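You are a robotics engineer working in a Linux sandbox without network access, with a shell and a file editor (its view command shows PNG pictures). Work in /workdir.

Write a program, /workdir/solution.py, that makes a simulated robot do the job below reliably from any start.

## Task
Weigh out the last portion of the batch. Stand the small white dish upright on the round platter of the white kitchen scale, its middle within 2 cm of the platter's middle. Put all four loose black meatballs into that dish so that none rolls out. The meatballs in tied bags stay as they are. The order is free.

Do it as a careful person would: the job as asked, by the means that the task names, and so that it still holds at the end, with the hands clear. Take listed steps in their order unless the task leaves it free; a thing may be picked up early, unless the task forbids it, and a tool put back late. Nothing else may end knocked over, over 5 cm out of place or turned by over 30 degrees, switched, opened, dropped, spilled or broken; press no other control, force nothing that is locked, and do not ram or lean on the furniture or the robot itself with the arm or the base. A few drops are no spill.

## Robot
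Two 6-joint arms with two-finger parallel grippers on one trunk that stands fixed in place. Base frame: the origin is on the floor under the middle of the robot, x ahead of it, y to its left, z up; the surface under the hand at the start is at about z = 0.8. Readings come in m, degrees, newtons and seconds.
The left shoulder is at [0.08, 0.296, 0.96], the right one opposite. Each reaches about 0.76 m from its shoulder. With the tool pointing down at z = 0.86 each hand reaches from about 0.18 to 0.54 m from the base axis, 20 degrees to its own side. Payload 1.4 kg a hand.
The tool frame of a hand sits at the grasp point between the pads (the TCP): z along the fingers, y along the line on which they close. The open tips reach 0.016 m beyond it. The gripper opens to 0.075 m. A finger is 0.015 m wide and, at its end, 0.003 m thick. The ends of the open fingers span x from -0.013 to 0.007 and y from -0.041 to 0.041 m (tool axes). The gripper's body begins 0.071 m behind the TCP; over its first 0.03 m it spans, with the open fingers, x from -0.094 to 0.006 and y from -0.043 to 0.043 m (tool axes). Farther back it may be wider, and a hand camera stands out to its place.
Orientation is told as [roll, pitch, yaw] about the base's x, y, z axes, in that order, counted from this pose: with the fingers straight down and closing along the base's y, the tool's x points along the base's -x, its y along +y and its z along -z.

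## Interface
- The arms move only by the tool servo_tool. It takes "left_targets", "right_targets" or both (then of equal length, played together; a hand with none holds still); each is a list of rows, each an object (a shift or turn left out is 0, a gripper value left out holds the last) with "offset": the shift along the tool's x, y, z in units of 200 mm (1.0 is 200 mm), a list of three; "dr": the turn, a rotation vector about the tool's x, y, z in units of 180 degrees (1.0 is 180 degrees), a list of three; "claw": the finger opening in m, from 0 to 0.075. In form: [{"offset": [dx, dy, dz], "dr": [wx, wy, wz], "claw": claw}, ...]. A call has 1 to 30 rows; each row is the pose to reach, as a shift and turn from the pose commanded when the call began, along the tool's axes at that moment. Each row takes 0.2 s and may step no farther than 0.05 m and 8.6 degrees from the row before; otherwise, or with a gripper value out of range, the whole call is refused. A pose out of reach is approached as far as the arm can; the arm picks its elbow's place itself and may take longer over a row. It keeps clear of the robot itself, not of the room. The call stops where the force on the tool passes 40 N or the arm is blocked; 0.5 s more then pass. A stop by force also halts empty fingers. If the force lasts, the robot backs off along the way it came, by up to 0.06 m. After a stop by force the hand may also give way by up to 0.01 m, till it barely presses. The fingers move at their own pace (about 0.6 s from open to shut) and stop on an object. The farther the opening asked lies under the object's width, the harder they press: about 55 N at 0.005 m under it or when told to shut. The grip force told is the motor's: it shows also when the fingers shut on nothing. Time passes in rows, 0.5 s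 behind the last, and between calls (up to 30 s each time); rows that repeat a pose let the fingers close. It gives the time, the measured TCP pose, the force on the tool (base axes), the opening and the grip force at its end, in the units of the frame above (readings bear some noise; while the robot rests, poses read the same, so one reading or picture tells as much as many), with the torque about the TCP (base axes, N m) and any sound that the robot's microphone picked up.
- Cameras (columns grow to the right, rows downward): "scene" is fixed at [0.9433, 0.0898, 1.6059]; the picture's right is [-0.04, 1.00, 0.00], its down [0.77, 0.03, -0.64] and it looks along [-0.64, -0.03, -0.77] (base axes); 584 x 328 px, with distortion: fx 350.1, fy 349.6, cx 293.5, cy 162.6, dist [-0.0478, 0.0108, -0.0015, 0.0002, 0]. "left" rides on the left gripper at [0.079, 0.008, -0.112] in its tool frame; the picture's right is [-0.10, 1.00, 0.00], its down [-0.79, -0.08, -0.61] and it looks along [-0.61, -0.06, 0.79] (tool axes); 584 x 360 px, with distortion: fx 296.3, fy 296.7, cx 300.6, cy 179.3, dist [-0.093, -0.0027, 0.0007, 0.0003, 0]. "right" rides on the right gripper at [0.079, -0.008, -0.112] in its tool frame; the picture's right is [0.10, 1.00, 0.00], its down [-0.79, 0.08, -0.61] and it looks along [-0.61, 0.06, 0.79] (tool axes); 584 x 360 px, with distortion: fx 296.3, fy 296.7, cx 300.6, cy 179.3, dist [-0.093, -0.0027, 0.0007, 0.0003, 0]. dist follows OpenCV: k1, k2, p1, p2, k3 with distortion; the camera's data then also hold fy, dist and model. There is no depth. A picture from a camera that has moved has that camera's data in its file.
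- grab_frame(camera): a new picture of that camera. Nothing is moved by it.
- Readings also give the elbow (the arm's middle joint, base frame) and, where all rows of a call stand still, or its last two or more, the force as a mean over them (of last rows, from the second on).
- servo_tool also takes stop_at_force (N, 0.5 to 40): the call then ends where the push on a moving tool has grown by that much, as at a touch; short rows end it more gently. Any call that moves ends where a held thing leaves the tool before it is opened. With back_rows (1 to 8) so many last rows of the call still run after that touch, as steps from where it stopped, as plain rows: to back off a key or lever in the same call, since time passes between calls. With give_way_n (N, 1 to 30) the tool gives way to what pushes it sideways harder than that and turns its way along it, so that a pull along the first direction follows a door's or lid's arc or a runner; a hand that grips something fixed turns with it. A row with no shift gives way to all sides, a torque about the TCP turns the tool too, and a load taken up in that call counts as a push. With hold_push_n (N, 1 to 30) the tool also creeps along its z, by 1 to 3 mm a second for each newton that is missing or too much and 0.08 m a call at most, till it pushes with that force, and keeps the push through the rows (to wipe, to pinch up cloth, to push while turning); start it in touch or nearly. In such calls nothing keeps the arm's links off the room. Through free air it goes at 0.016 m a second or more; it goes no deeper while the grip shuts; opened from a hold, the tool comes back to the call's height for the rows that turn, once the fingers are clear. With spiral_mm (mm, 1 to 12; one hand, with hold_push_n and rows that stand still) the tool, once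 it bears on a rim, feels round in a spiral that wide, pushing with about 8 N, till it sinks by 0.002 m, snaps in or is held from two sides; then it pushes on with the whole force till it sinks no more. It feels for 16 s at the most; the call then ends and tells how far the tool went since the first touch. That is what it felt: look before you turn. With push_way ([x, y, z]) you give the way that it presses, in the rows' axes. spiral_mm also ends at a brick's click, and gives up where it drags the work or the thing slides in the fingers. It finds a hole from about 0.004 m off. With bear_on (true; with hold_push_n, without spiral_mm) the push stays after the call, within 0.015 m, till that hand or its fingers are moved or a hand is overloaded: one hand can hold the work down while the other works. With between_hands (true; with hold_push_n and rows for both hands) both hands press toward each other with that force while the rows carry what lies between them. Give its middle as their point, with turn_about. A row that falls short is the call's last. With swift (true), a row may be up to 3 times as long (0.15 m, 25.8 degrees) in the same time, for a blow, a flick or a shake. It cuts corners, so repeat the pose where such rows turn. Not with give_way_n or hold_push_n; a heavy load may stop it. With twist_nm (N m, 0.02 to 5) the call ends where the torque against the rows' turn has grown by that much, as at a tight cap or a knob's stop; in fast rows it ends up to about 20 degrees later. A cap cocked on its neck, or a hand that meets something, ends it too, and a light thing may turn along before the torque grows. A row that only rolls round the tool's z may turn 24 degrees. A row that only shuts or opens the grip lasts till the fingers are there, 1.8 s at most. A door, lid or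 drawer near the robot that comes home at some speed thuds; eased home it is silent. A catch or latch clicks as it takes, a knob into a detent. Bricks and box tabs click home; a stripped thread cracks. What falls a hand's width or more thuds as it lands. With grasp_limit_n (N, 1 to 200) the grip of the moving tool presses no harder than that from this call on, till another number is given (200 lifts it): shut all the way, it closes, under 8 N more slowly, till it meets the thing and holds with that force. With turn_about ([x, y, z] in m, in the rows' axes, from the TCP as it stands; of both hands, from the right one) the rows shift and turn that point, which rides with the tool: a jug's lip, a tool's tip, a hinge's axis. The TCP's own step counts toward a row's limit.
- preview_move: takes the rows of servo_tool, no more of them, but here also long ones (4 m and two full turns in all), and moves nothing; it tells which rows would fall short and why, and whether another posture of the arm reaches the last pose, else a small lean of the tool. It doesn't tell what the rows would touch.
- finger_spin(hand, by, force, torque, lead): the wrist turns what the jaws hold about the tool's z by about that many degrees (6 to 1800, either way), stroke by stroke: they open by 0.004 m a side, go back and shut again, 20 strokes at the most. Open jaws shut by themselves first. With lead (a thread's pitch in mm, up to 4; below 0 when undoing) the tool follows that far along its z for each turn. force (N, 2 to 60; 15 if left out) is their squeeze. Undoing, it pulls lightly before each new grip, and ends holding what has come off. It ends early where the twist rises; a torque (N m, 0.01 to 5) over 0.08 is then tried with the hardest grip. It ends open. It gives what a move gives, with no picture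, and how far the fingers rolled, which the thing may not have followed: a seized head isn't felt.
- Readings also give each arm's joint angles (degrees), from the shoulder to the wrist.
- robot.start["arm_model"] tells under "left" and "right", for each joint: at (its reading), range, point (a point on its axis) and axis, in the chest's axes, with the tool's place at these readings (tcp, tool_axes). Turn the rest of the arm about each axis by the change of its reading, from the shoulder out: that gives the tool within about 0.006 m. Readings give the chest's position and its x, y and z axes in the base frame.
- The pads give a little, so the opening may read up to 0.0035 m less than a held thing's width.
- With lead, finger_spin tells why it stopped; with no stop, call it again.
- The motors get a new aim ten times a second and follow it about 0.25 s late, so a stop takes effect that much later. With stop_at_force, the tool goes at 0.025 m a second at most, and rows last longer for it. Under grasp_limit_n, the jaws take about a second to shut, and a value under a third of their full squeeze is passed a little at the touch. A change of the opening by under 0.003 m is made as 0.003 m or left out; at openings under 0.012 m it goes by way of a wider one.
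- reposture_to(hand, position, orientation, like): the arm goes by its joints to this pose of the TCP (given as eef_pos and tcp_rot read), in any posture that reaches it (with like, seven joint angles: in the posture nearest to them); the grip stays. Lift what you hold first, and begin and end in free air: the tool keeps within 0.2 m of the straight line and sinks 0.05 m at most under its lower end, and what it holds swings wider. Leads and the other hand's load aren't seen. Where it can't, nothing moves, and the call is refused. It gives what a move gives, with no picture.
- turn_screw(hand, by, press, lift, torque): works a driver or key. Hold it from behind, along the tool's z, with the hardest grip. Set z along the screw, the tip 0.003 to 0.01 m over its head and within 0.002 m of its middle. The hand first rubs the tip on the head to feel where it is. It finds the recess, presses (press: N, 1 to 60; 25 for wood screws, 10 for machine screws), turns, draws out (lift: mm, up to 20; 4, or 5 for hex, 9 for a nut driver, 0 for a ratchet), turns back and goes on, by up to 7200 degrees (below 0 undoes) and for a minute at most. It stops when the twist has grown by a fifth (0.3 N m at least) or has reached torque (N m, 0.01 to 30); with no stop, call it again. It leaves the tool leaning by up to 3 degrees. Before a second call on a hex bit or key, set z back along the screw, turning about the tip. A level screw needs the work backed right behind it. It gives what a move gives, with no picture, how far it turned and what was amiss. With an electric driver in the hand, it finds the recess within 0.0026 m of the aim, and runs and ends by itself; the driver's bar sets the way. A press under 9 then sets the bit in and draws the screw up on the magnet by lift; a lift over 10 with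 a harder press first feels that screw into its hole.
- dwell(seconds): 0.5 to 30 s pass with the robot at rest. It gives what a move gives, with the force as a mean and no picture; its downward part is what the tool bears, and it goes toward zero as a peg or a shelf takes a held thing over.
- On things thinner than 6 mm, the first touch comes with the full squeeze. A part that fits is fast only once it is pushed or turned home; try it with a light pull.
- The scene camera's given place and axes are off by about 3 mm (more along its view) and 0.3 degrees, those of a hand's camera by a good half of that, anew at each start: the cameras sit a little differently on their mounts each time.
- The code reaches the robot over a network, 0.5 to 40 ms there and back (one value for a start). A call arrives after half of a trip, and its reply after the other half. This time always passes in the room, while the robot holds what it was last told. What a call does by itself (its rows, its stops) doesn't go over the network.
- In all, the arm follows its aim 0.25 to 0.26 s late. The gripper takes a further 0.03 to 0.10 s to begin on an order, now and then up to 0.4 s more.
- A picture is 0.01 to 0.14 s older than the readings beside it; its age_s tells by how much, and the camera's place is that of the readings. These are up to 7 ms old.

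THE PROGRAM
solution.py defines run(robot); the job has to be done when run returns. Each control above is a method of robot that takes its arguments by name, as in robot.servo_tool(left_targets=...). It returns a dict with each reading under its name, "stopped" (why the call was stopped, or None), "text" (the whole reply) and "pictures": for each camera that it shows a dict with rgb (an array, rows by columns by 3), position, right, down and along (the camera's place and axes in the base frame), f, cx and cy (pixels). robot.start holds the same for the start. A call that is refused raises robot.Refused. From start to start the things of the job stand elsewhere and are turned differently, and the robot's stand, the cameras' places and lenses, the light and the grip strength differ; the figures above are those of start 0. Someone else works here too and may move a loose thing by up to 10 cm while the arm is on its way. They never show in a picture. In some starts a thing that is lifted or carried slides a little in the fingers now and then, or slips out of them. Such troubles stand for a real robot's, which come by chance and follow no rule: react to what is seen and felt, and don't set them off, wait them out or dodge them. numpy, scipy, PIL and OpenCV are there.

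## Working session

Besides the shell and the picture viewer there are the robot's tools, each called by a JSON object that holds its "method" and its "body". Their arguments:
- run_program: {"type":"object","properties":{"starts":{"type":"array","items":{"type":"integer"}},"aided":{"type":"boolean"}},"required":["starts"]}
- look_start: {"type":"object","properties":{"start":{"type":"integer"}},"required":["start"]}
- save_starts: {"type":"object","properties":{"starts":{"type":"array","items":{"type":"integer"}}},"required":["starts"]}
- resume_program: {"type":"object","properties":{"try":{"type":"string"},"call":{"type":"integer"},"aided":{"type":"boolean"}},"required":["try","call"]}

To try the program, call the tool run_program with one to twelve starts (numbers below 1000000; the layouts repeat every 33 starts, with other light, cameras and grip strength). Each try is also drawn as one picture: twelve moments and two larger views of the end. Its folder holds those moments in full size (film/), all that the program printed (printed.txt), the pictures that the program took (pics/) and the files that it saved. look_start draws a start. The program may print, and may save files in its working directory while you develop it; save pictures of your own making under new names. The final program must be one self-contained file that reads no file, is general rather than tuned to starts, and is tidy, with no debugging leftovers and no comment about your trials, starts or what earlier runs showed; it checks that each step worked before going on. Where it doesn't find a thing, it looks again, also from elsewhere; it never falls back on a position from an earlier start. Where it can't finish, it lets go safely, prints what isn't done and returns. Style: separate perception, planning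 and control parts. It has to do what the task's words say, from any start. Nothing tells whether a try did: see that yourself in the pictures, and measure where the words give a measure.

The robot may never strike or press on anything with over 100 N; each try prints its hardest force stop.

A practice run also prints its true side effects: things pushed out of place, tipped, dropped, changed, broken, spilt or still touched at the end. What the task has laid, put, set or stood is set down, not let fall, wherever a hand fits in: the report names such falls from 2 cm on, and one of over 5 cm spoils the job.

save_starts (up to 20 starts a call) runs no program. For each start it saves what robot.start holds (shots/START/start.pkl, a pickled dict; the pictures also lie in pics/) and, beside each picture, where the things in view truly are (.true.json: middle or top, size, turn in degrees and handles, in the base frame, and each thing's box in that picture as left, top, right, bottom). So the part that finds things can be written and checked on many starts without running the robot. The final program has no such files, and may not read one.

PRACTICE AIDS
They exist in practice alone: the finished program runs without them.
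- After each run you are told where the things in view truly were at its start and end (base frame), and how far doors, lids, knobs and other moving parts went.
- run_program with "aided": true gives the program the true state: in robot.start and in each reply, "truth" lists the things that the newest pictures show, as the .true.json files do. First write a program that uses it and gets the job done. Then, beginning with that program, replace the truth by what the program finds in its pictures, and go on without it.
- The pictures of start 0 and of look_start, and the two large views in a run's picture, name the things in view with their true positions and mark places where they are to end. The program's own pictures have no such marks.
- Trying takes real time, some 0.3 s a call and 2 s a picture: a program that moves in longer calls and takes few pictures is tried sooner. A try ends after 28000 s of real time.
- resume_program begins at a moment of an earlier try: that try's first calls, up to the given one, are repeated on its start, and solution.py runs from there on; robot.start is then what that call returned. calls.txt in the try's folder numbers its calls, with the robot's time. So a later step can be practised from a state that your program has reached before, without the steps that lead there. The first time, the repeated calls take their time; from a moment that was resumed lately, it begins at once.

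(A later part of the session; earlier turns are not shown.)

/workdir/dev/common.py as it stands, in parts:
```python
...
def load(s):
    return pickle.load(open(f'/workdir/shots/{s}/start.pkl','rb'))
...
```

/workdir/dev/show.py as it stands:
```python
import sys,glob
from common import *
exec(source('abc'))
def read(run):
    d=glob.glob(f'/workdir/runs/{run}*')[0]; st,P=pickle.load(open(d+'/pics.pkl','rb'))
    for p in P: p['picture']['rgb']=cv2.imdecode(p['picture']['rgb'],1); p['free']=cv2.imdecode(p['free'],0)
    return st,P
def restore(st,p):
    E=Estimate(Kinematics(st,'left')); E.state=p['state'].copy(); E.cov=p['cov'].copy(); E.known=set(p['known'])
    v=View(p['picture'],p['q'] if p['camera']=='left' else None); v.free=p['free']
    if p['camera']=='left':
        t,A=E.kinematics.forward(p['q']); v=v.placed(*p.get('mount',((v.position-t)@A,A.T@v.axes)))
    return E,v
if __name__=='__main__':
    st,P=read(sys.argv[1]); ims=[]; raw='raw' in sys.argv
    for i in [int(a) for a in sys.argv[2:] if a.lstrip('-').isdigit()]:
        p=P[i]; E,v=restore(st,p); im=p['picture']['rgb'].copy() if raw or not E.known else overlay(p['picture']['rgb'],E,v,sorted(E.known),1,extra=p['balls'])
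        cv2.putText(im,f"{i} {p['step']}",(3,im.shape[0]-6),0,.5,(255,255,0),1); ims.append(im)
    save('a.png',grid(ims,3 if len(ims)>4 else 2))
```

```bash
cd /workdir; cat dev/src/e_control.py dev/src/f_job.py
```

```text
# ======================================================================= control

class Arm:
    """Moves an arm along joint paths.

    A joint trails its command by its play, so the command leads the aim by that much. What the
    joints still miss their aim by is taken to stay the same through a short move.
    """

    PLAY = np.array([0.18, 0.78, 0.33, 0.17, 0.25, 0.27])

    def __init__(self, robot, hand):
        self.robot, self.hand = robot, hand
        self.kinematics = Kinematics(robot.start, hand)
        self.read(robot.start)
        self.aim, self.lead = self.joints, np.zeros(6)

    def read(self, reply):
        self.joints = np.array(reply[f'{self.hand}_joint angles'])[self.kinematics.used]
        self.opening = reply[f'{self.hand}_opening']

    def send(self, rows, **options):
        try:
            reply = self.robot.servo_tool(**{f'{self.hand}_targets': rows}, **options)
        except self.robot.Refused as refusal:
            raise Setback(f'a move was refused ({refusal})') from refusal
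        self.read(reply)
        if reply['stopped'] or 'out of reach' in reply['text']:
            self.aim, self.lead = self.joints, np.zeros(6)
            raise (Slip if 'left the tool' in reply['text'] else Setback)(reply['stopped'] or 'a row was out of reach')
        return reply

    def rows_along(self, commands, step):
        """Commands at even steps along these, the first and the last included."""
        tcps, axes = self.kinematics.forward(commands)
        turned = np.degrees(np.linalg.norm(rotvec_of(axes[1:] @ np.swapaxes(axes[:-1], 1, 2)), axis=1))
        lengths = np.maximum(np.linalg.norm(np.diff(tcps, axis=0), axis=1) / step, turned / 5.5)
        marks = np.append(0, np.cumsum(lengths + 1e-6))
        times = np.append(np.linspace(0, marks[-1], int(marks[-1]) + 2), marks[-1])
        return np.stack([np.interp(times, marks, column) for column in commands.T], -1)

    def follow(self, path, step, blocked=False):
        """Go along a joint path in rows no longer than step. A miss that came from being blocked fades out."""
        kept = np.clip(1.5 - np.abs(path - self.joints).max(1, keepdims=True) / 16, 0, 1)
        if blocked:
            kept *= np.linspace(0.8, 0, len(path))[:, None]
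        commands = [self.aim + self.lead]
        for aim in path + kept * (self.aim - self.joints):
            self.lead = np.where(np.abs(aim - self.aim) > 0.01, self.PLAY * np.sign(aim - self.aim), self.lead)
            commands += [self.aim + 0.25 * (aim - self.aim) + self.lead, aim + self.lead]
            self.aim = aim
        rows = self.rows_along(np.array(commands), step)
        for first in range(0, len(rows) - 1, 30):
            tcps, axes = self.kinematics.forward(rows[first:first + 31])
            self.send([{'offset': (shift / 0.2).tolist(), 'dr': (twist / np.pi).tolist()}
                       for shift, twist in zip((tcps[1:] - tcps[0]) @ axes[0], rotvec_of(axes[0].T @ axes[1:]))])
        if np.linalg.norm(np.subtract(*self.kinematics.forward(np.array([path[-1], self.joints]))[0])) > 0.025:
            raise Setback('the hand did not arrive')

    def set_fingers(self, opening, force=None):
        self.send([{'claw': float(opening)}] * 2, **({'grasp_limit_n': force} if force else {}))
# =========================================================================== job

# A thing in the fingers: its points, its origin and its upright in the tool frame, and where it was taken.
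Load = namedtuple('Load', 'name points origin upright home')


class Job:
    """Looks, does the next step, checks it, and repeats."""

    STEP_LIMIT = 20
    DISH_FORCE, BALL_FORCE = 30, 5

    def __init__(self, robot):
        self.arm, self.other_arm = Arm(robot, 'left'), Arm(robot, 'right')
        self.eyes = Eyes(robot, self.arm, self.other_arm)
        self.load = None
        self.loose, self.served = [], NO_POINTS
        self.delivered = self.setbacks = 0

    @property
    def estimate(self):
        return self.eyes.estimate

    def planner(self, without=()):
        balls = [*self.loose, *to_base(self.estimate['dish'], self.served)]
        if self.holds('dish'):
            balls, without = self.loose, ['dish']
        return Planner(self.estimate.arm(), self.arm.joints, Obstacles(self.estimate, balls, without))

    def tool(self):
        return self.estimate.arm().forward(self.arm.joints)

    def holds(self, name):
        return self.load is not None and self.load.name == name

    # ---- moves

    def travel(self, goal):
        points = np.vstack([hand_points(self.arm.opening), self.load.points if self.load else NO_POINTS])
        self.arm.follow(self.planner().transit(goal, points), 0.016 if self.load else 0.028)

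    def hover(self, thing, grip):
        self.travel(self.planner().joints_at(thing + grip.offset + grip.retreat, grip.axes))

    def slide(self, thing, grip, share):
        """Go along the grip's approach till that share of it is left."""
        self.arm.follow(self.planner().line(thing + grip.offset + share * grip.retreat), 0.008)

    def land(self, thing, grip):
        """Go to the end of the grip's approach without pushing on against anything; give what is still missing."""
        self.slide(thing, grip, 0.05)
        miss = thing + grip.offset - self.tool()[0]
        for limit in (0.009, 0.006):
            if np.linalg.norm(miss) > limit or (np.linalg.norm(miss[:2]) < 0.0018 and abs(miss[2]) < 0.002):
                break
            self.slide(thing, grip, 0)
            miss = thing + grip.offset - self.tool()[0]
        return np.linalg.norm(miss)

    def rise(self, height, blocked=False):
        self.arm.follow(self.planner().rise(height), 0.01, blocked)

    def open_to(self, opening):
        if abs(opening - self.arm.opening) > 0.003:
            self.arm.set_fingers(opening)

    def park_other_arm(self):
        planner = Planner(self.other_arm.kinematics, self.other_arm.joints, Obstacles(self.estimate))
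        lifted = planner.rise(max(PARKING[2] - planner.tcp[2], 0.01))
        self.other_arm.follow(np.array([*lifted, planner.joints_at(PARKING, tool_axes(-25, 0))]), 0.03)

    # ---- looking

    def lookouts(self):
        yield np.array([0.36, 0.15, TABLE]), 0.22
        for name, along, distance in (('dish', 0, 0.1), ('tray', -0.09, 0.15)):
            if name in self.estimate.known:
                yield to_base(self.estimate[name], np.array([along, 0, 0.02])), distance
        for x, y in ((0.45, -0.08), (0.3, 0.34), (0.3, 0.0), (0.5, 0.3)):
            yield np.array([x, y, TABLE]), 0.22

    def survey(self):
        """Look from one place after another till the things are found, and a loose ball if one is left."""
        self.estimate.known.discard('ball')
        counted = False
        for place, distance in self.lookouts():
            self.travel(self.planner().lookout(place, distance))
            self.open_to(FULLY_OPEN)
            sights = [self.eyes.look(camera, search=True) for camera in ('scene', 'left')]
            if not self.estimate.known >= {'scale', 'tray', 'dish'}:
                continue
            self.loose = self.eyes.balls(sights, 'tray')
            if not counted:
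                self.served, counted = self.eyes.balls_in_dish(sights[0], BALL_COUNT - len(self.loose)), True
            if not self.loose and min(len(self.served), self.delivered) < BALL_COUNT:
                self.loose = self.eyes.balls(sights, 'elsewhere')
                if not self.loose:
                    continue
            return
        if not counted:
            raise Setback('the scale, the tray or the dish is not to be seen')

    def confirm(self, name):
        """Look again, and give up the step if the thing is in sight and isn't where it was."""
        missed = False
        for camera in ('left', 'scene'):
            sight = self.eyes.look(camera, hidden=self.load.points if self.holds('ball') else NO_POINTS)
            if name in sight.seen:
                return
            missed |= name in sight.missed
        if missed:
            raise Setback(f'the {name} is not where it was')

    def platter(self):
        return to_base(self.estimate['scale'], PLATTER_HEIGHT * UP)

    def dish_is_placed(self, slack):
        offset = self.estimate['dish'][:3] - self.platter()
        return np.linalg.norm(offset[:2]) < slack and abs(offset[2]) < 0.01

    # ---- taking a thing

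    def reach_for(self, name, plan):
        """Bring the open fingers round a thing, and look at it twice on the way."""
        grip = plan()
        self.open_to(grip.opening)
        self.hover(self.estimate[name][:3], grip)
        self.confirm(name)
        grip = plan()
        self.open_to(grip.opening)
        self.hover(self.estimate[name][:3], grip)
        self.slide(self.estimate[name][:3], grip, 0.42)
        self.confirm(name)
        if self.land(self.estimate[name][:3], grip) > 0.006:
            raise Setback(f'something is in the way of the fingers at the {name}')
        return grip

    def note_load(self, name, points, home):
        """Note how a thing with these points of its own lies in the fingers."""
        (tcp, axes), pose = self.tool(), self.estimate[name]
        self.load = Load(name, (to_base(pose, points) - tcp) @ axes, (pose[:3] - tcp) @ axes, axes_of(pose)[:, 2] @ axes, home)

    def load_origin(self):
        tcp, axes = self.tool()
        return tcp + axes @ self.load.origin

    def let_go(self, opening):
        self.load = None
        self.arm.set_fingers(opening)

    # ---- the dish

    def take_dish(self):
        grip = self.reach_for('dish', lambda: self.planner(['dish']).take_dish(self.estimate['dish'], self.platter()))
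        self.arm.set_fingers(0, self.DISH_FORCE)
        if self.arm.opening > 0.0065:
            self.arm.set_fingers(0.018)
            self.slide(self.estimate['dish'][:3], grip, 0.06)
            self.arm.set_fingers(0, self.DISH_FORCE)
        self.note_load('dish', dish_points(), self.estimate['dish'][:3])
        self.rise(0.025)
        self.measure_dish_in_hand()

    def measure_dish_in_hand(self):
        tilt = np.cross(UP, self.tool()[1] @ self.load.upright)
        tilt = unit(tilt) * np.degrees(np.arcsin(np.linalg.norm(tilt)))
        self.estimate.place('dish', np.array([*self.load_origin(), *tilt[:2], 0]), Estimate.IN_HAND)
        sight = self.eyes.look('left')
        if 'dish' not in sight.seen:
            raise Setback('the dish is not seen in the fingers')
        self.note_load('dish', dish_points(), self.load.home)

    def stand_dish(self, goal):
        """Stand the held dish on the goal, which is asked for anew after each look."""
        self.hover(goal(), self.planner().set_dish(goal(), self.estimate['dish']))
        self.measure_dish_in_hand()
        grip = self.planner().set_dish(goal(), self.estimate['dish'])
        self.hover(goal(), grip)
        self.slide(goal(), grip, 0.4)
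        if self.land(goal(), grip) > 0.012:
            raise Setback('something is in the way of the dish')
        self.estimate.place('dish', standing(*self.load_origin()[:2], goal()[2]))
        self.let_go(grip.opening)
        self.slide(goal(), grip._replace(retreat=-0.045 * grip.axes[:, 2]), 1)

    # ---- the balls

    def take_ball(self):
        self.estimate.place('ball', standing(*self.loose.pop(self.setbacks % len(self.loose))))
        self.reach_for('ball', lambda: self.planner().take_ball(self.estimate['ball'][:3]))
        self.arm.set_fingers(0, self.BALL_FORCE)
        self.estimate.known.discard('ball')
        self.note_load('ball', ball_points(), self.estimate['ball'][:3])
        self.load = self.load._replace(origin=self.load.origin * [1, 0, 1])
        self.check_ball_in_hand()
        self.rise(0.055)
        self.check_ball_in_hand()

    def check_ball_in_hand(self):
        if not 0.014 < self.arm.opening < 0.033:
            raise Slip('no meatball is in the fingers')

    def serve_ball(self):
        grip = self.planner().serve_ball(self.estimate['dish'], self.served[:3], self.load.origin, self.arm.opening)
        self.hover(self.estimate['dish'][:3], grip._replace(retreat=1.3 * grip.retreat))
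        for share in (0.5, None):
            self.check_ball_in_hand()
            self.confirm('dish')
            if share:
                self.slide(self.estimate['dish'][:3], grip, share)
        self.land(self.estimate['dish'][:3], grip)
        self.check_ball_in_hand()
        centre = to_local(self.estimate['dish'], self.load_origin())
        if np.linalg.norm(centre[:2]) > DISH_RADIUS - BALL_RADIUS or centre[2] > DISH_HEIGHT + 1.5 * BALL_RADIUS:
            raise Setback('the meatball does not get into the dish')
        self.let_go(grip.opening)
        self.delivered += 1
        self.slide(self.estimate['dish'][:3], grip, 1)

    # ---- setbacks

    def put_back(self):
        """Set the load down where it was taken."""
        home = self.load.home
        if self.holds('dish'):
            self.stand_dish(lambda: home)
            return
        grip = self.planner().take_ball(home + 0.002 * UP)
        self.hover(home, grip)
        self.slide(home, grip, 0.4)
        self.land(home + 0.002 * UP, grip)
        self.let_go(grip.opening)

    def lower_load(self):
        """Let go of the load as low as it gets where it is."""
        for _ in range(3):
            planner = self.planner()
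            points = np.vstack([hand_points(self.arm.opening), self.load.points])
            room = planner.obstacles.room(planner.tcp[None], planner.axes[None], points)[0]
            self.arm.follow(planner.line(planner.tcp - max(room - 0.002, 0) * UP), 0.008)
        self.let_go(self.arm.opening + 0.012)

    def withdraw(self):
        """Take the hand up into free air."""
        if not self.load:
            self.open_to(max(self.arm.opening, 0.02))
        self.rise(np.clip(TABLE + 0.1 - self.tool()[0][2], 0.01, 0.02 if self.holds('dish') else 0.1), blocked=True)

    def attempt(self, step):
        """Do a step, and tell whether it worked."""
        try:
            step()
            return True
        except Setback as setback:
            print(f'Setback: {setback}.')
            if isinstance(setback, Slip):
                self.load = None
            return False

    def recover(self):
        self.setbacks += 1
        self.attempt(self.withdraw)
        if self.load:
            for step in (self.put_back, self.lower_load, lambda: self.let_go(self.arm.opening + 0.012)):
                if self.load:
                    self.attempt(step)
            self.attempt(self.withdraw)

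    # ---- the whole

    def move_dish(self):
        self.take_dish()
        self.stand_dish(self.platter)

    def move_ball(self):
        self.take_ball()
        self.serve_ball()

    def next_step(self):
        if not self.dish_is_placed(0.016 if len(self.served) else 0.011):
            return self.move_dish
        return self.move_ball if self.loose else None

    def report(self):
        undone = []
        if not (self.estimate.known >= {'scale', 'dish'} and self.dish_is_placed(0.02)):
            undone.append("the dish is not seen in the middle of the scale's platter")
        if self.loose or len(self.served) < BALL_COUNT:
            undone.append(f'only {len(self.served)} of the {BALL_COUNT} meatballs are seen in the dish')
        print(f"Not done: {'; '.join(undone)}." if undone else 'Done: the dish stands on the platter with all the meatballs.')

    def run(self):
        self.attempt(self.park_other_arm)
        for steps_left in range(self.STEP_LIMIT, -1, -1):
            if self.attempt(self.survey):
                step = self.next_step()
                if step is None or not steps_left:
                    break
                if self.attempt(step):
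                    continue
            self.recover()
        self.report()


def run(robot):
    Job(robot).run()
```

```bash
cd /workdir; cat dev/t_final.py; cat dev/mini.py; cat dev/debug_tail.py; ls runs/010_start7 runs/023_start7; cat runs/010_start7/calls.txt | tail -20
```

```text
from show import *
for run in sys.argv[1:]:
    st,P=read(run); T=[p for p in P if p['camera']=='scene'][-1]['truth']; D=T['dip dish'][0]
    print(run,D['foot_top_z'],D['tilt'],[(b['foot_top_z'],b['tilt'],b['yaw']) for b in sorted(T['black meatball'],key=lambda b:b['size'])])
import numpy as np
from scipy.spatial.transform import Rotation as Ro
def tool(r): return Ro.from_euler('xyz', r['left_tcp_rot'], degrees=True).as_matrix() @ np.diag([-1., 1, -1])
def shift(robot, r, d, step=0.008):
    d = np.array(d, float); n = int(np.linalg.norm(d) / step) + 1; v = d @ tool(r) / 0.2
    return robot.servo_tool(left_targets=[{'offset': (v * min(i + 1, n) / n).tolist()} for i in range(n + 1)])
def claw(robot, c): return robot.servo_tool(left_targets=[{'claw': c}] * 2)


# ---- practice-only logging
import pickle as _pk, time as _time, traceback as _tb
np.set_printoptions(precision=1, suppress=True, linewidth=200)
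_LOG, _PICS, _NOW = [], [], {'t': 0, 'truth': {}}
def _say(*a): _LOG.append('%6.1f ' % _NOW['t'] + ' '.join(str(x) for x in a))
def _truth(r):
    if 'truth' in r:
        T = {}
        for t in r['truth']: T.setdefault(t['name'], []).append(t)
        _NOW['truth'] = T
def _wrap(cls, name, after=None, before=None):
    f = getattr(cls, name)
    def g(self, *a, **k):
        if before: before(self, *a, **k)
        r = f(self, *a, **k)
        if after: after(self, r, *a, **k)
        return r
    setattr(cls, name, g)
def _sent(self, r, rows, **o):
    _NOW['t'] = r['time']; _NOW['n'] = _NOW.get('n', 0) + 1
    extra = [l for l in r['text'].split('\n') if l and not l.startswith(('time', 'left_', 'right_', 'chest', 'left joints allow', 'right joints allow', 'truth'))]
    if extra or r['stopped']: _say('TEXT', r['stopped'], str(extra)[:400])
    if 'claw' in rows[0]: _say('  claw %.3f -> %.4f grip %s' % (rows[0]['claw'], self.opening, r[self.hand + '_grip_force']))
    _NOW['F'] = r[self.hand + '_contact_force']
def _moved(self, r, path, *a, **k):
    _say('  move', self.hand, self.kinematics.forward(self.joints)[0] * 1e3, 'miss', (self.kinematics.forward(self.joints)[0] - self.kinematics.forward(path[-1])[0]) * 1e3, 'F', _NOW['F'], 'open %.4f' % self.opening, 'sag', self.aim - self.joints)
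def _landed(self, r, thing, grip):
    _say('  LANDED', (self.tool()[0] - thing - grip.offset) * 1e3, 'ang %.1f' % angle_between(self.tool()[1], grip.axes), 'F', _NOW['F'])
def _indish(self, r, sight, *a):
    _say('  in dish', np.round(r[:, :2] * 1e3).astype(int).tolist())
    for P in _PICS[-2:]:
        if P['free'] is sight.camera.free: P['balls'] += list(to_base(self.estimate['dish'], r))
def _prelook(self, camera, **k):
    _NOW['pre'] = self.estimate.arm().forward(self.arm.joints); _NOW['st'] = self.estimate.state.copy(); _NOW['fits'] = []
def _looked(self, sight, camera, **k):
    E = self.estimate; p, R = E.arm().forward(self.arm.joints); p0, R0 = _NOW['pre']
    th = ' '.join('%s%s' % (n[0], np.round((E[n][:3] - _NOW['st'][E.ROWS[n]][:3]) * 1e3, 1).tolist()) for n in ('dish', 'ball') if n in sight.seen)
    _say('LOOK #%d' % (len(_PICS)), camera, 'arm', (p - p0) * 1e3, '%.1fdeg' % np.degrees(np.linalg.norm(rotvec_of(R @ R0.T))), th, ' / '.join(' '.join('%s%.2f' % (n[0], x) for n, x in f.items()) for f in _NOW['fits'] if f), 'MISSED %s' % sight.missed if sight.missed else '')
    _PICS.append(dict(camera=camera, picture=_NOW['pic'], q=self.arm.joints.copy(), opening=self.arm.opening, free=sight.camera.free, mount=self.mount, state=E.state.copy(), cov=E.cov.copy(), known=set(E.known), t=_NOW['t'], truth=_NOW['truth'], balls=[], step=_NOW.get('step')))
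def _balls(self, r, sights, place, *a):
    _say('  balls', place, [np.round(b * 1e3).astype(int).tolist() for b in r])
    for P in _PICS[-2:]: P['balls'] += list(r)
def _planned(name):
    def f(self, g, thing, *a):
        p = np.asarray(thing)[:3] + g.offset
        room = min(self.obstacles.room((p + k * g.retreat)[None], g.axes[None], hand_points(g.opening))[0] for k in (0, .15, .35, .65))
        if name == 'serve_ball': _say('  spot', (g.offset + g.axes @ a[1]) * 1e3, 'held', a[1] * 1e3)
        _say('  plan', name, 'at', np.asarray(thing)[:3] * 1e3, 'off', g.offset * 1e3, 'tilt %.0f lean %.0f open %.0f room %.1f' % (np.degrees(np.arccos(-g.axes[2, 2])), np.degrees(np.arcsin(g.axes[2, 1])), g.opening * 1e3, room * 1e3), 'q', self.kinematics.inverse(p, g.axes)[0].round())
    return f
_wrap(Arm, 'send', _sent); _wrap(Arm, 'follow', _moved); _wrap(Job, 'land', _landed); _wrap(Eyes, 'balls_in_dish', _indish)
_wrap(Eyes, 'look', _looked, _prelook); _wrap(Eyes, 'balls', _balls)
_wrap(Estimate, 'fitted', lambda s, r, *a: _NOW.setdefault('fits', []).append(r[1]))
for _n in ('take_ball', 'serve_ball', 'take_dish', 'set_dish'): _wrap(Planner, _n, _planned(_n))
for _n in ('survey', 'take_dish', 'stand_dish', 'take_ball', 'serve_ball', 'recover', 'put_back', 'lower_load'):
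    _wrap(Job, _n, None, lambda s, *a, _n=_n, **k: (_NOW.update(step=_n), _say('==', _n, 'call', _NOW.get('n', 0))))
_wrap(Job, 'measure_dish_in_hand', lambda s, r: _say('  in hand', s.load.origin * 1e3, 'up', s.load.upright * 100, 'tilt', s.estimate['dish'][3:5], 'foot', s.estimate['dish'][:3] * 1e3))
_init = Setback.__init__
def _setback(self, *a):
    _init(self, *a)
    if 'pose is out of reach' not in a[0]: _say('SETBACK', *a)
Setback.__init__ = _setback
_run = run
class _Robot:
    def __init__(s, robot): s.r = robot
    def __getattr__(s, n): return getattr(s.r, n)
    def grab_frame(s, camera):
        r = s.r.grab_frame(camera=camera); _NOW['pic'] = r['pictures'][camera]; _NOW['n'] = _NOW.get('n', 0) + 1; _truth(r); return r
def run(robot):
    t = _time.time()
    try:
        _run(_Robot(robot))
    except BaseException:
        _say(_tb.format_exc()); raise
    finally:
        _say('real %.0f s, cpu %.0f s' % (_time.time() - t, _time.process_time()))
        open('dbg.txt', 'w').write('\n'.join(_LOG) + '\n')
        for P in _PICS: P['picture'] = dict(P['picture'], rgb=cv2.imencode('.png', P['picture']['rgb'])[1]); P['free'] = cv2.imencode('.png', P['free'])[1]
        _pk.dump(({k: v for k, v in robot.start.items() if k != 'pictures'}, _PICS), open('pics.pkl', 'wb'))
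runs/010_start7:
calls.txt
dbg.txt
film
film.png
pics
pics.pkl
printed.txt
solution.py

runs/023_start7:
calls.txt
film
film.png
printed.txt
solution.py
99 158.3 s grab_frame
100 160.0 s servo_tool
101 161.9 s servo_tool
102 161.9 s grab_frame
103 163.7 s servo_tool
104 164.6 s servo_tool
105 167.0 s servo_tool
106 169.3 s servo_tool
107 176.4 s servo_tool
108 176.4 s grab_frame
109 178.6 s servo_tool
110 178.6 s grab_frame
111 180.2 s servo_tool
112 181.7 s servo_tool
113 182.6 s servo_tool
114 184.9 s servo_tool
115 187.5 s servo_tool
116 188.9 s servo_tool
117 188.9 s grab_frame
118 188.9 s grab_frame
```

```bash
cd /workdir; cat start0/pics/000_scene.true.json 2>/dev/null | head -80; ls shots | head -40; ls shots/0 shots/0/* 2>/dev/null
```

```text
0
1
10
11
12
13
14
15
16
17
18
19
2
20
21
22
23
24
25
26
27
28
29
3
30
31
32
4
5
6
7
8
9
shots/0/start.pkl

shots/0:
pics
start.pkl

shots/0/pics:
000_left.json
000_left.png
000_left.true.json
000_right.json
000_right.png
000_right.true.json
000_scene.json
000_scene.png
000_scene.true.json
```

```bash
cd /workdir; python3 -c "
import json
for t in json.load(open('shots/7/pics/000_scene.true.json')): print(t)
" | cut -c1-400; cat runs/010_start7/printed.txt; cat runs/023_start7/solution.py | tail -15; tail -40 runs/010_start7/dbg.txt | cut -c1-260
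```

```text
time_s
things
Done: the dish stands on the platter with all the meatballs.
from scipy.spatial.transform import Rotation as Ro
def tool(r): return Ro.from_euler('xyz', r['left_tcp_rot'], degrees=True).as_matrix() @ np.diag([-1., 1, -1])
def shift(robot, r, d, step=0.008):
    d = np.array(d, float); n = int(np.linalg.norm(d) / step) + 1; v = d @ tool(r) / 0.2
    return robot.servo_tool(left_targets=[{'offset': (v * min(i + 1, n) / n).tolist()} for i in range(n + 1)])
def claw(robot, c): return robot.servo_tool(left_targets=[{'claw': c}] * 2)
import re
def goto(robot, r, p):
    for k in range(2): r = shift(robot, r, np.array(p) / 1000 - r['left_eef_pos'], 0.005)
    return r
def run(robot):
    r = claw(robot, 0.0); L = np.array(LANDED)
    for d in ((-28, 12, 25), (-28, 12, 1), (-11, 5, 1), (-25, 11, 1), (-25, 11, 60)):
        r = goto(robot, r, L + d); print(np.array(r['left_eef_pos']) * 1000 - L)
LANDED=(477.4,-89.9,872.1)
 150.0   move left [ 353.   161.3 1023.6] miss [-1.2  0.   0.5] F [3.6, -1.9, 2.4] open 0.0309 sag [-0.2  0.4 -0.3  0.1 -0.2 -0.2]
 151.7   claw 0.075 -> 0.0749 grip 0.1
 151.7 LOOK #24 scene arm [-0.  0. -0.] 0.0deg d[-0.0, 0.6, 0.0] d1.00 s0.79 t0.74 
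 151.7 LOOK #25 left arm [ 0.2 -0.9  0.7] 0.3deg d[1.8, -1.4, 0.2] f0.61 / d0.93 s0.72 t0.80 
 151.7   balls tray [[538, 228, 814]]
 151.7   in dish [[16, 16], [16, -8], [-6, -14]]
 151.7 == take_ball call 96
 151.7   plan take_ball at [537.8 227.9 814.5] off [-2.9 -0.1  8.7] tilt 6 lean 0 open 44 room 7.0 q [ 7. 59. 51. 63. 90. 11.]
 155.4   claw 0.044 -> 0.0450 grip 0.1
 158.3   move left [532.7 227.7 886.2] miss [ 0.6 -0.4 -0.2] F [-8.6, 1.5, -1.1] open 0.0450 sag [-0.1 -0.   0.1  0.1 -0.1 -0.1]
 158.3 LOOK #26 left arm [ 1.7 -0.2  1.1] 0.5deg b[-1.1, -0.2, -0.1] b1.00 t0.81 
 158.3   plan take_ball at [536.7 227.7 814.4] off [-2.9 -0.1  8.7] tilt 6 lean 0 open 44 room 5.9 q [ 8. 59. 52. 63. 90. 11.]
 160.0   move left [527.7 229.  882.6] miss [-1.6  0.8 -2.5] F [0.7, -0.6, -1.6] open 0.0450 sag [-0.  -0.  -0.6  0.3 -0.2 -0.2]
 161.9   move left [533.6 228.2 851. ] miss [ 0.5 -0.1  1.8] F [3.3, 0.1, 1.2] open 0.0450 sag [-0.   0.1 -0.4  0.2 -0.2 -0.2]
 161.9 LOOK #27 left arm [0.2 0.5 0.2] 0.2deg b[-0.1, 0.0, -0.0] b1.00 t0.79 
 163.7   move left [535.4 227.9 826.9] miss [0.2 0.  0.9] F [-0.9, -0.5, 1.0] open 0.0450 sag [-0.   0.3 -0.5  0.2 -0.2 -0.2]
 164.6   move left [535.7 227.9 822.6] miss [ 0.2 -0.  -0.3] F [-3.8, -0.8, 0.6] open 0.0450 sag [-0.   0.2 -0.4  0.2 -0.2 -0.2]
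 164.6   LANDED [ 0.2 -0.  -0.3] ang 0.3 F [-3.8, -0.8, 0.6]
 167.0   claw 0.000 -> 0.0206 grip 6.7
 169.3   move left [533.2 229.3 871.4] miss [-0.7  0.  -1.7] F [-6.4, 1.4, -1.3] open 0.0207 sag [ 0.   0.  -1.3  0.7 -0.2 -0.2]
 169.3 == serve_ball call 106
 169.3   spot [-15.9  12.2  35.9] held [-4.1 -0.   4.4]
 169.3   plan serve_ball at [465.9 -84.4 838.9] off [-20.3  16.2  37.1] tilt 36 lean 0 open 29 room 4.7 q [43. 38. 83. 23. 89.  1.]
 176.4   move left [425.6 -54.2 931. ] miss [-2.1 -0.8 -0.8] F [4.2, -3.3, 0.3] open 0.0207 sag [-0.2 -0.1  0.1 -0.3  0.2  0.2]
 176.4 LOOK #28 left arm [ 0.1  2.5 -2.9] 0.7deg d[0.5, -1.8, 0.1] d0.94 s0.80 
 178.6   move left [436.4 -64.7 899.2] miss [-1.3  2.2 -2.3] F [-3.8, 3.7, -0.8] open 0.0207 sag [-0.1  0.1 -0.7 -0.1  0.2  0.1]
 178.6 LOOK #29 left arm [-0.3  1.1  0.6] 0.1deg d[-0.5, 1.0, 0.1] d0.89 s0.85 
 180.2   move left [444.5 -73.2 884.2] miss [ 1.4 -1.   2.1] F [-5.4, 4.3, -0.3] open 0.0207 sag [-0.1  0.2 -0.4 -0.   0.1 -0.1]
 181.7   move left [447.  -76.  884.6] miss [ 3.4 -3.3  4.5] F [1.0, -1.5, 2.8] open 0.0206 sag [-0.2  0.2  0.1  0.5 -0.1  0. ]
 181.7   LANDED [ 3.4 -3.2  4.4] ang 0.7 F [1.0, -1.5, 2.8]
 182.6   claw 0.029 -> 0.0286 grip 0.1
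 184.9   move left [432.2 -58.6 919.9] miss [ 0.7  2.6 -1.9] F [3.0, -2.3, 0.0] open 0.0286 sag [ 0.1  0.  -0.4  0.4  0.  -0.2]
 184.9 == survey call 114
 187.5   move left [ 361.1  147.2 1024.3] miss [-0.8  1.1  0.7] F [3.0, -2.5, -0.2] open 0.0286 sag [-0.   0.4 -0.4  0.2 -0.3 -0.2]
 188.9   claw 0.075 -> 0.0750 grip 0.0
 188.9 LOOK #30 scene arm [ 0.1  0.1 -0. ] 0.1deg d[2.2, 2.9, 0.0] d1.00 s0.79 t0.74 
 188.9 LOOK #31 left arm [-0.  -1.8  1.6] 0.5deg  f0.93 / s0.85 t0.86 
 188.9   balls tray []
 188.9   in dish [[14, 0], [-16, 12], [2, -20], [8, 24]]
 188.9 real 333 s, cpu 23 s
```

View /workdir/runs/010_start7/film.png

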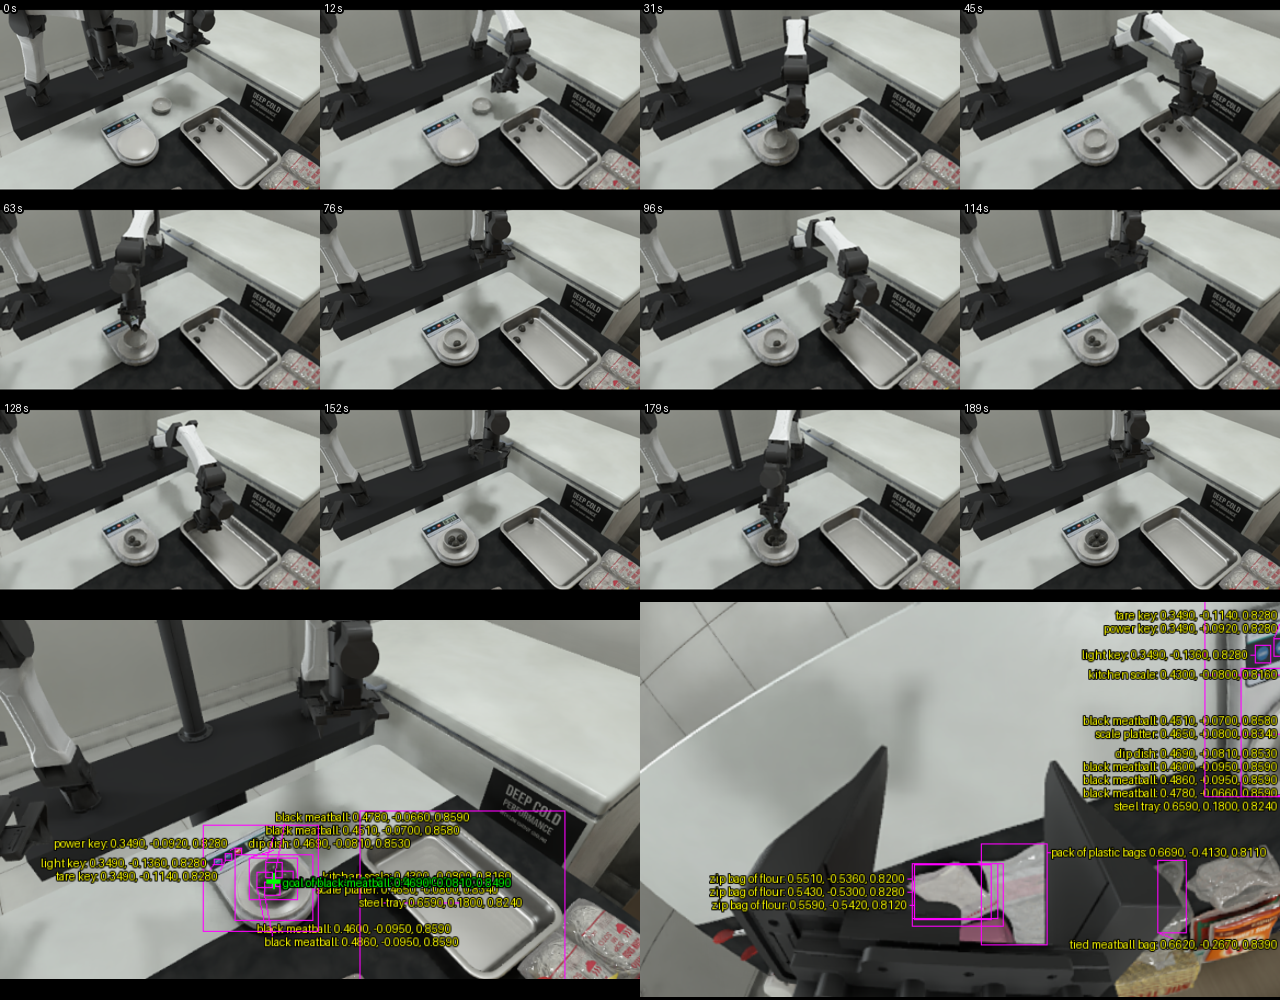

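```bash
cd /workdir; python3 -c "
import json
for c in ('scene','left','right'):
  print(c)
  for t in json.load(open('shots/7/pics/000_%s.true.json'%c))['things']: print(t)
" | cut -c1-330
```

```text
scene
{'name': 'dip dish', 'centre': [0.35, 0.117, 0.815], 'size': [0.085, 0.083, 0.03], 'yaw': -142.0, 'tilt': 0, 'foot_top_z': [0.8, 0.83], 'box': [277, 159, 313, 187]}
{'name': 'scale platter', 'centre': [0.465, -0.08, 0.834], 'size': [0.139, 0.139, 0.008], 'yaw': -90.0, 'tilt': 0, 'foot_top_z': [0.83, 0.838], 'box': [214, 214, 285, 274]}
{'name': 'black meatball', 'centre': [0.546, 0.17, 0.814], 'size': [0.029, 0.026, 0.026], 'yaw': -14.0, 'tilt': 0, 'foot_top_z': [0.801, 0.828], 'box': [362, 210, 375, 223]}
{'name': 'black meatball', 'centre': [0.575, 0.115, 0.814], 'size': [0.029, 0.023, 0.026], 'yaw': -173.0, 'tilt': 0, 'foot_top_z': [0.801, 0.827], 'box': [352, 231, 367, 244]}
{'name': 'black meatball', 'centre': [0.539, 0.229, 0.814], 'size': [0.028, 0.024, 0.026], 'yaw': 145.0, 'tilt': 0, 'foot_top_z': [0.801, 0.827], 'box': [379, 196, 390, 208]}
{'name': 'black meatball', 'centre': [0.588, 0.226, 0.815], 'size': [0.027, 0.025, 0.026], 'yaw': -56.0, 'tilt': 0, 'foot_top_z': [0.801, 0.828], 'box': [395, 210, 407, 223]}
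{'name': 'power key', 'centre': [0.349, -0.092, 0.828], 'handles': [[0.349, -0.092, 0.829]], 'moves': 'slides', 'axis': [0.0, 0.0, -1.0], 'now': -0.0, 'shut_open': [0.0, 0.001], 'box': [214, 208, 220, 214]}
{'name': 'tare key', 'centre': [0.349, -0.114, 0.828], 'handles': [[0.349, -0.114, 0.829]], 'moves': 'slides', 'axis': [0.0, 0.0, -1.0], 'now': -0.0, 'shut_open': [0.0, 0.001], 'box': [205, 213, 211, 219]}
{'name': 'light key', 'centre': [0.349, -0.136, 0.828], 'handles': [[0.349, -0.136, 0.829]], 'moves': 'slides', 'axis': [0.0, 0.0, -1.0], 'now': -0.0, 'shut_open': [0.0, 0.001], 'box': [195, 218, 202, 223]}
{'name': 'kitchen scale', 'centre': [0.43, -0.08, 0.816], 'size': [0.159, 0.228, 0.032], 'yaw': -90.0, 'tilt': 0, 'foot_top_z': [0.8, 0.832], 'box': [185, 187, 290, 284]}
{'name': 'steel tray', 'centre': [0.659, 0.18, 0.825], 'size': [0.22, 0.325, 0.048], 'yaw': -93.0, 'tilt': 0, 'foot_top_z': [0.8, 0.849], 'box': [328, 174, 515, 331]}
left
{'name': 'dip dish', 'centre': [0.35, 0.117, 0.815], 'size': [0.085, 0.083, 0.03], 'yaw': -142.0, 'tilt': 0, 'foot_top_z': [0.8, 0.83], 'box': [142, 79, 218, 150]}
{'name': 'scale platter', 'centre': [0.465, -0.08, 0.834], 'size': [0.139, 0.139, 0.008], 'yaw': -90.0, 'tilt': 0, 'foot_top_z': [0.83, 0.838], 'box': [35, 171, 131, 246]}
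{'name': 'black meatball', 'centre': [0.546, 0.17, 0.814], 'size': [0.029, 0.026, 0.026], 'yaw': -14.0, 'tilt': 0, 'foot_top_z': [0.801, 0.828], 'box': [254, 223, 271, 233]}
{'name': 'black meatball', 'centre': [0.575, 0.115, 0.814], 'size': [0.029, 0.023, 0.026], 'yaw': -173.0, 'tilt': 0, 'foot_top_z': [0.801, 0.827], 'box': [230, 232, 241, 249]}
{'name': 'black meatball', 'centre': [0.539, 0.229, 0.814], 'size': [0.028, 0.024, 0.026], 'yaw': 145.0, 'tilt': 0, 'foot_top_z': [0.801, 0.827], 'box': [292, 220, 308, 226]}
{'name': 'black meatball', 'centre': [0.588, 0.226, 0.815], 'size': [0.027, 0.025, 0.026], 'yaw': -56.0, 'tilt': 0, 'foot_top_z': [0.801, 0.828], 'box': [293, 230, 311, 248]}
{'name': 'power key', 'centre': [0.349, -0.092, 0.828], 'handles': [[0.349, -0.092, 0.829]], 'moves': 'slides', 'axis': [0.0, 0.0, -1.0], 'now': -0.0, 'shut_open': [0.0, 0.001], 'box': [26, 137, 37, 147]}
{'name': 'tare key', 'centre': [0.349, -0.114, 0.828], 'handles': [[0.349, -0.114, 0.829]], 'moves': 'slides', 'axis': [0.0, 0.0, -1.0], 'now': -0.0, 'shut_open': [0.0, 0.001], 'box': [14, 139, 24, 149]}
{'name': 'light key', 'centre': [0.349, -0.136, 0.828], 'handles': [[0.349, -0.136, 0.829]], 'moves': 'slides', 'axis': [0.0, 0.0, -1.0], 'now': -0.0, 'shut_open': [0.0, 0.001], 'box': [3, 142, 12, 152]}
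{'name': 'kitchen scale', 'centre': [0.43, -0.08, 0.816], 'size': [0.159, 0.228, 0.032], 'yaw': -90.0, 'tilt': 0, 'foot_top_z': [0.8, 0.832], 'box': [-10, 98, 143, 242]}
{'name': 'steel tray', 'centre': [0.659, 0.18, 0.825], 'size': [0.22, 0.325, 0.048], 'yaw': -93.0, 'tilt': 0, 'foot_top_z': [0.8, 0.849], 'box': [229, 203, 349, 318]}
right
{'name': 'dip dish', 'centre': [0.35, 0.117, 0.815], 'size': [0.085, 0.083, 0.03], 'yaw': -142.0, 'tilt': 0, 'foot_top_z': [0.8, 0.83], 'box': [410, 103, 480, 168]}
{'name': 'scale platter', 'centre': [0.465, -0.08, 0.834], 'size': [0.139, 0.139, 0.008], 'yaw': -90.0, 'tilt': 0, 'foot_top_z': [0.83, 0.838], 'box': [230, 166, 332, 244]}
{'name': 'black meatball', 'centre': [0.546, 0.17, 0.814], 'size': [0.029, 0.026, 0.026], 'yaw': -14.0, 'tilt': 0, 'foot_top_z': [0.801, 0.828]}
{'name': 'black meatball', 'centre': [0.575, 0.115, 0.814], 'size': [0.029, 0.023, 0.026], 'yaw': -173.0, 'tilt': 0, 'foot_top_z': [0.801, 0.827]}
{'name': 'black meatball', 'centre': [0.539, 0.229, 0.814], 'size': [0.028, 0.024, 0.026], 'yaw': 145.0, 'tilt': 0, 'foot_top_z': [0.801, 0.827]}
{'name': 'black meatball', 'centre': [0.588, 0.226, 0.815], 'size': [0.027, 0.025, 0.026], 'yaw': -56.0, 'tilt': 0, 'foot_top_z': [0.801, 0.828]}
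{'name': 'power key', 'centre': [0.349, -0.092, 0.828], 'handles': [[0.349, -0.092, 0.829]], 'moves': 'slides', 'axis': [0.0, 0.0, -1.0], 'now': -0.0, 'shut_open': [0.0, 0.001], 'box': [265, 125, 277, 137]}
{'name': 'tare key', 'centre': [0.349, -0.114, 0.828], 'handles': [[0.349, -0.114, 0.829]], 'moves': 'slides', 'axis': [0.0, 0.0, -1.0], 'now': -0.0, 'shut_open': [0.0, 0.001], 'box': [245, 125, 257, 136]}
{'name': 'light key', 'centre': [0.349, -0.136, 0.828], 'handles': [[0.349, -0.136, 0.829]], 'moves': 'slides', 'axis': [0.0, 0.0, -1.0], 'now': -0.0, 'shut_open': [0.0, 0.001], 'box': [228, 126, 239, 136]}
{'name': 'kitchen scale', 'centre': [0.43, -0.08, 0.816], 'size': [0.159, 0.228, 0.032], 'yaw': -90.0, 'tilt': 0, 'foot_top_z': [0.8, 0.832], 'box': [211, 97, 350, 230]}
{'name': 'steel tray', 'centre': [0.659, 0.18, 0.825], 'size': [0.22, 0.325, 0.048], 'yaw': -93.0, 'tilt': 0, 'foot_top_z': [0.8, 0.849], 'box': [359, 223, 517, 337]}
```

```bash
cd /workdir; cat > solution.py <<'E'
def run(robot):
    robot.dwell(seconds=5)
E
```

```text
(no output)
```

{"method": "resume_program", "body": {"try": "010_start7", "call": 118}}

```text
start 7: the program ran to its end; ended at 195 s after 1 calls; force stops 0; side effects: meatball was pushed out of place; picture: runs/024_start7/film.png
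truly, at the start (base frame, m): dip dish middle [0.35, 0.117, 0.815], turned -142.0 degrees; scale platter middle [0.465, -0.08, 0.834], turned -90.0 degrees; black meatball middle [0.546, 0.17, 0.814], turned -14.0 degrees; black meatball middle [0.575, 0.115, 0.814], turned -173.0 degrees; black meatball middle [0.539, 0.229, 0.814], turned 145.0 degrees; black meatball middle [0.588, 0.226, 0.815], turned -56.0 degrees; power key middle [0.349, -0.092, 0.828], slid to -0.0 (shut 0.0, open 0.001); tare key middle [0.349, -0.114, 0.828], slid to -0.0 (shut 0.0, open 0.001); light key middle [0.349, -0.136, 0.828], slid to -0.0 (shut 0.0, open 0.001); kitchen scale middle [0.43, -0.08, 0.816], turned -90.0 degrees; steel tray middle [0.659, 0.18, 0.825], turned -93.0 degrees
truly, at the end (base frame, m): dip dish middle [0.469, -0.081, 0.853], turned -99.0 degrees; scale platter middle [0.465, -0.08, 0.834], turned -90.0 degrees; black meatball middle [0.451, -0.07, 0.858], turned 100.0 degrees; black meatball middle [0.46, -0.095, 0.859], turned 155.0 degrees; black meatball middle [0.486, -0.095, 0.859], turned -78.0 degrees; black meatball middle [0.478, -0.066, 0.859], turned -115.0 degrees; power key middle [0.349, -0.092, 0.828], slid to -0.0 (shut 0.0, open 0.001); kitchen scale middle [0.43, -0.08, 0.816], turned -90.0 degrees; light key middle [0.349, -0.136, 0.828], slid to -0.0 (shut 0.0, open 0.001); tare key middle [0.349, -0.114, 0.828], slid to -0.0 (shut 0.0, open 0.001); zip bag of flour middle [0.543, -0.53, 0.828], turned -76.0 degrees; zip bag of flour middle [0.551, -0.536, 0.82], turned -83.0 degrees; steel tray middle [0.659, 0.18, 0.824], turned -93.0 degrees; zip bag of flour middle [0.559, -0.542, 0.812], turned -93.0 degrees; pack of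 plastic bags middle [0.669, -0.413, 0.811], turned -92.0 degrees; tied meatball bag middle [0.662, -0.267, 0.839], turned -90.0 degrees
truly, parts that move: power key slides from 0 (shut) to 1 (open) mm: -0 at the start, -0 to -0 on the way, -0 at the end; tare key slides from 0 (shut) to 1 (open) mm: -0 at the start, -0 to -0 on the way, -0 at the end; light key slides from 0 (shut) to 1 (open) mm: -0 at the start, -0 to -0 on the way, -0 at the end
```

```bash
cd /workdir; grep -n "==\|claw\|LANDED\|spot" runs/010_start7/dbg.txt | cut -c1-150 | sed -n 12,60p; awk '{print $1,$2,$4}' runs/010_start7/calls.txt | sed -n 36,52p | tr '\n' ';'; for r in 011 012 013 014 015 019 020 021 022; do echo "--- $r"; tail -n 6 runs/${r}_start7/solution.py | cut -c1-200; head -3 runs/${r}_start7/calls.txt | head -1; tail -1 runs/${r}_start7/calls.txt; done
```

```text
47:  42.3   claw 0.044 -> 0.0438 grip 0.1
56:  51.0   LANDED [0.7 0.3 1.1] ang 0.3 F [-0.6, -0.3, 0.7]
57:  53.4   claw 0.000 -> 0.0221 grip 5.6
59:  55.9 == serve_ball call 38
60:  55.9   spot [18.4 -7.6 30. ] held [-3.5 -0.   6.3]
69:  68.7   LANDED [-0.8  0.9 -4. ] ang 0.7 F [5.1, -5.2, -0.2]
70:  69.6   claw 0.030 -> 0.0301 grip 0.0
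72:  71.8 == survey call 47
74:  76.1   claw 0.075 -> 0.0750 grip 0.0
79:  76.1 == take_ball call 51
81:  81.0   claw 0.044 -> 0.0451 grip 0.0
90:  91.1   LANDED [-0.1 -0.6 -0.6] ang 0.5 F [-12.1, 1.8, -0.3]
91:  93.2   claw 0.000 -> 0.0236 grip 6.3
93:  95.6 == serve_ball call 61
94:  95.6   spot [ -7.7 -18.5  27. ] held [-1.5 -0.   9. ]
103: 106.2   LANDED [2.1 0.9 1.7] ang 0.9 F [3.8, -3.2, 0.9]
104: 107.8   claw 0.032 -> 0.0317 grip 0.0
106: 109.7 == survey call 70
108: 114.4   claw 0.075 -> 0.0748 grip 0.0
113: 114.4 == take_ball call 74
115: 117.9   claw 0.044 -> 0.0438 grip 0.1
123: 125.7   LANDED [-0.8 -0.3  1.6] ang 0.6 F [-0.5, 0.9, 0.9]
124: 128.0   claw 0.000 -> 0.0229 grip 3.1
126: 130.3 == serve_ball call 83
127: 130.3   spot [ 7.6 18.5 36. ] held [-3.5  0.   7.2]
136: 144.1   LANDED [-0.1 -0.1  4.1] ang 0.4 F [-1.9, 1.5, -1.9]
137: 145.3   claw 0.031 -> 0.0309 grip 0.1
139: 147.2 == survey call 92
141: 151.7   claw 0.075 -> 0.0749 grip 0.1
146: 151.7 == take_ball call 96
148: 155.4   claw 0.044 -> 0.0450 grip 0.1
157: 164.6   LANDED [ 0.2 -0.  -0.3] ang 0.3 F [-3.8, -0.8, 0.6]
158: 167.0   claw 0.000 -> 0.0206 grip 6.7
160: 169.3 == serve_ball call 106
161: 169.3   spot [-15.9  12.2  35.9] held [-4.1 -0.   4.4]
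169: 181.7   LANDED [ 3.4 -3.2  4.4] ang 0.7 F [1.0, -1.5, 2.8]
170: 182.6   claw 0.029 -> 0.0286 grip 0.1
172: 184.9 == survey call 114
174: 188.9   claw 0.075 -> 0.0750 grip 0.0
36 51.0 servo_tool;37 53.4 servo_tool;38 55.9 servo_tool;39 62.7 servo_tool;40 62.7 grab_frame;41 64.9 servo_tool;42 64.9 grab_frame;43 66.6 servo_tool;44 67.7 servo_tool;45 68.7 servo_tool;46 69.6 servo_tool;47 71.8 servo_tool;48 74.8 servo_tool;49 76.1 servo_tool;50 76.2 grab_frame;51 76.2 grab_frame;52 81.0 servo_tool;--- 011
def run(robot):
    pass
1 4.0 s servo_tool
73 114.4 s grab_frame
--- 012
def run(robot):
    pass
1 4.0 s servo_tool
95 151.8 s grab_frame
--- 013
def run(robot):
    pass
1 4.0 s servo_tool
114 184.9 s servo_tool
--- 014
def run(robot):
    pass
1 4.0 s servo_tool
107 176.4 s servo_tool
--- 015
def run(robot):
    robot.dwell(seconds=30); r = robot.dwell(seconds=20)
    r = robot.grab_frame(camera='scene')
    print([(t['name'], t['centre']) for t in r['truth'] if 'ball' in t['name'] or 'dish' in t['name']])
1 4.0 s servo_tool
98 202.8 s grab_frame
--- 019
    d = np.array(d, float); n = int(np.linalg.norm(d) / step) + 1; v = d @ tool(r) / 0.2
    return robot.servo_tool(left_targets=[{'offset': (v * min(i + 1, n) / n).tolist()} for i in range(n + 1)])
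def claw(robot, c): return robot.servo_tool(left_targets=[{'claw': c}] * 2)
def run(robot):
    r = robot.dwell(seconds=0.5)
    r = shift(robot, r, (-0.03, 0.115, 0)); r = shift(robot, r, (0, 0, -0.104)); r = claw(robot, 0.04); r = shift(robot, r, (0, 0, 0.1))
1 4.0 s servo_tool
112 189.2 s servo_tool
--- 020
    d = np.array(d, float); n = int(np.linalg.norm(d) / step) + 1; v = d @ tool(r) / 0.2
    return robot.servo_tool(left_targets=[{'offset': (v * min(i + 1, n) / n).tolist()} for i in range(n + 1)])
def claw(robot, c): return robot.servo_tool(left_targets=[{'claw': c}] * 2)
def run(robot):
    r = robot.dwell(seconds=0.5)
    r = shift(robot, r, (0.017, -0.016, -0.03)); r = shift(robot, r, (0, 0, -0.021)); r = claw(robot, 0.029); r = shift(robot, r, (-0.01, 0.01, 0.06))
1 4.0 s servo_tool
112 183.8 s servo_tool
--- 021
    return robot.servo_tool(left_targets=[{'offset': (v * min(i + 1, n) / n).tolist()} for i in range(n + 1)])
def claw(robot, c): return robot.servo_tool(left_targets=[{'claw': c}] * 2)
def run(robot):
    r = robot.dwell(seconds=0.5); print(r['left_opening'])
    r = shift(robot, r, (-0.015, 0.02, 0.05))
    r = shift(robot, r, (-0.03, 0.115, 0)); r = shift(robot, r, (0, 0, -0.104)); r = claw(robot, 0.04); r = shift(robot, r, (0, 0, 0.1))
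1 4.0 s servo_tool
118 196.6 s servo_tool
--- 022
    d = np.array(d, float); n = int(np.linalg.norm(d) / step) + 1; v = d @ tool(r) / 0.2
    return robot.servo_tool(left_targets=[{'offset': (v * min(i + 1, n) / n).tolist()} for i in range(n + 1)])
def claw(robot, c): return robot.servo_tool(left_targets=[{'claw': c}] * 2)
def run(robot):
    r = claw(robot, 0.01)
    for d in ((-0.015, 0.02, 0), (0, 0, -0.04), (0.016, -0.015, 0), (-0.016, 0.015, 0), (0, 0, 0.07)): r = shift(robot, r, d, 0.005)
1 4.0 s servo_tool
120 198.5 s servo_tool
```

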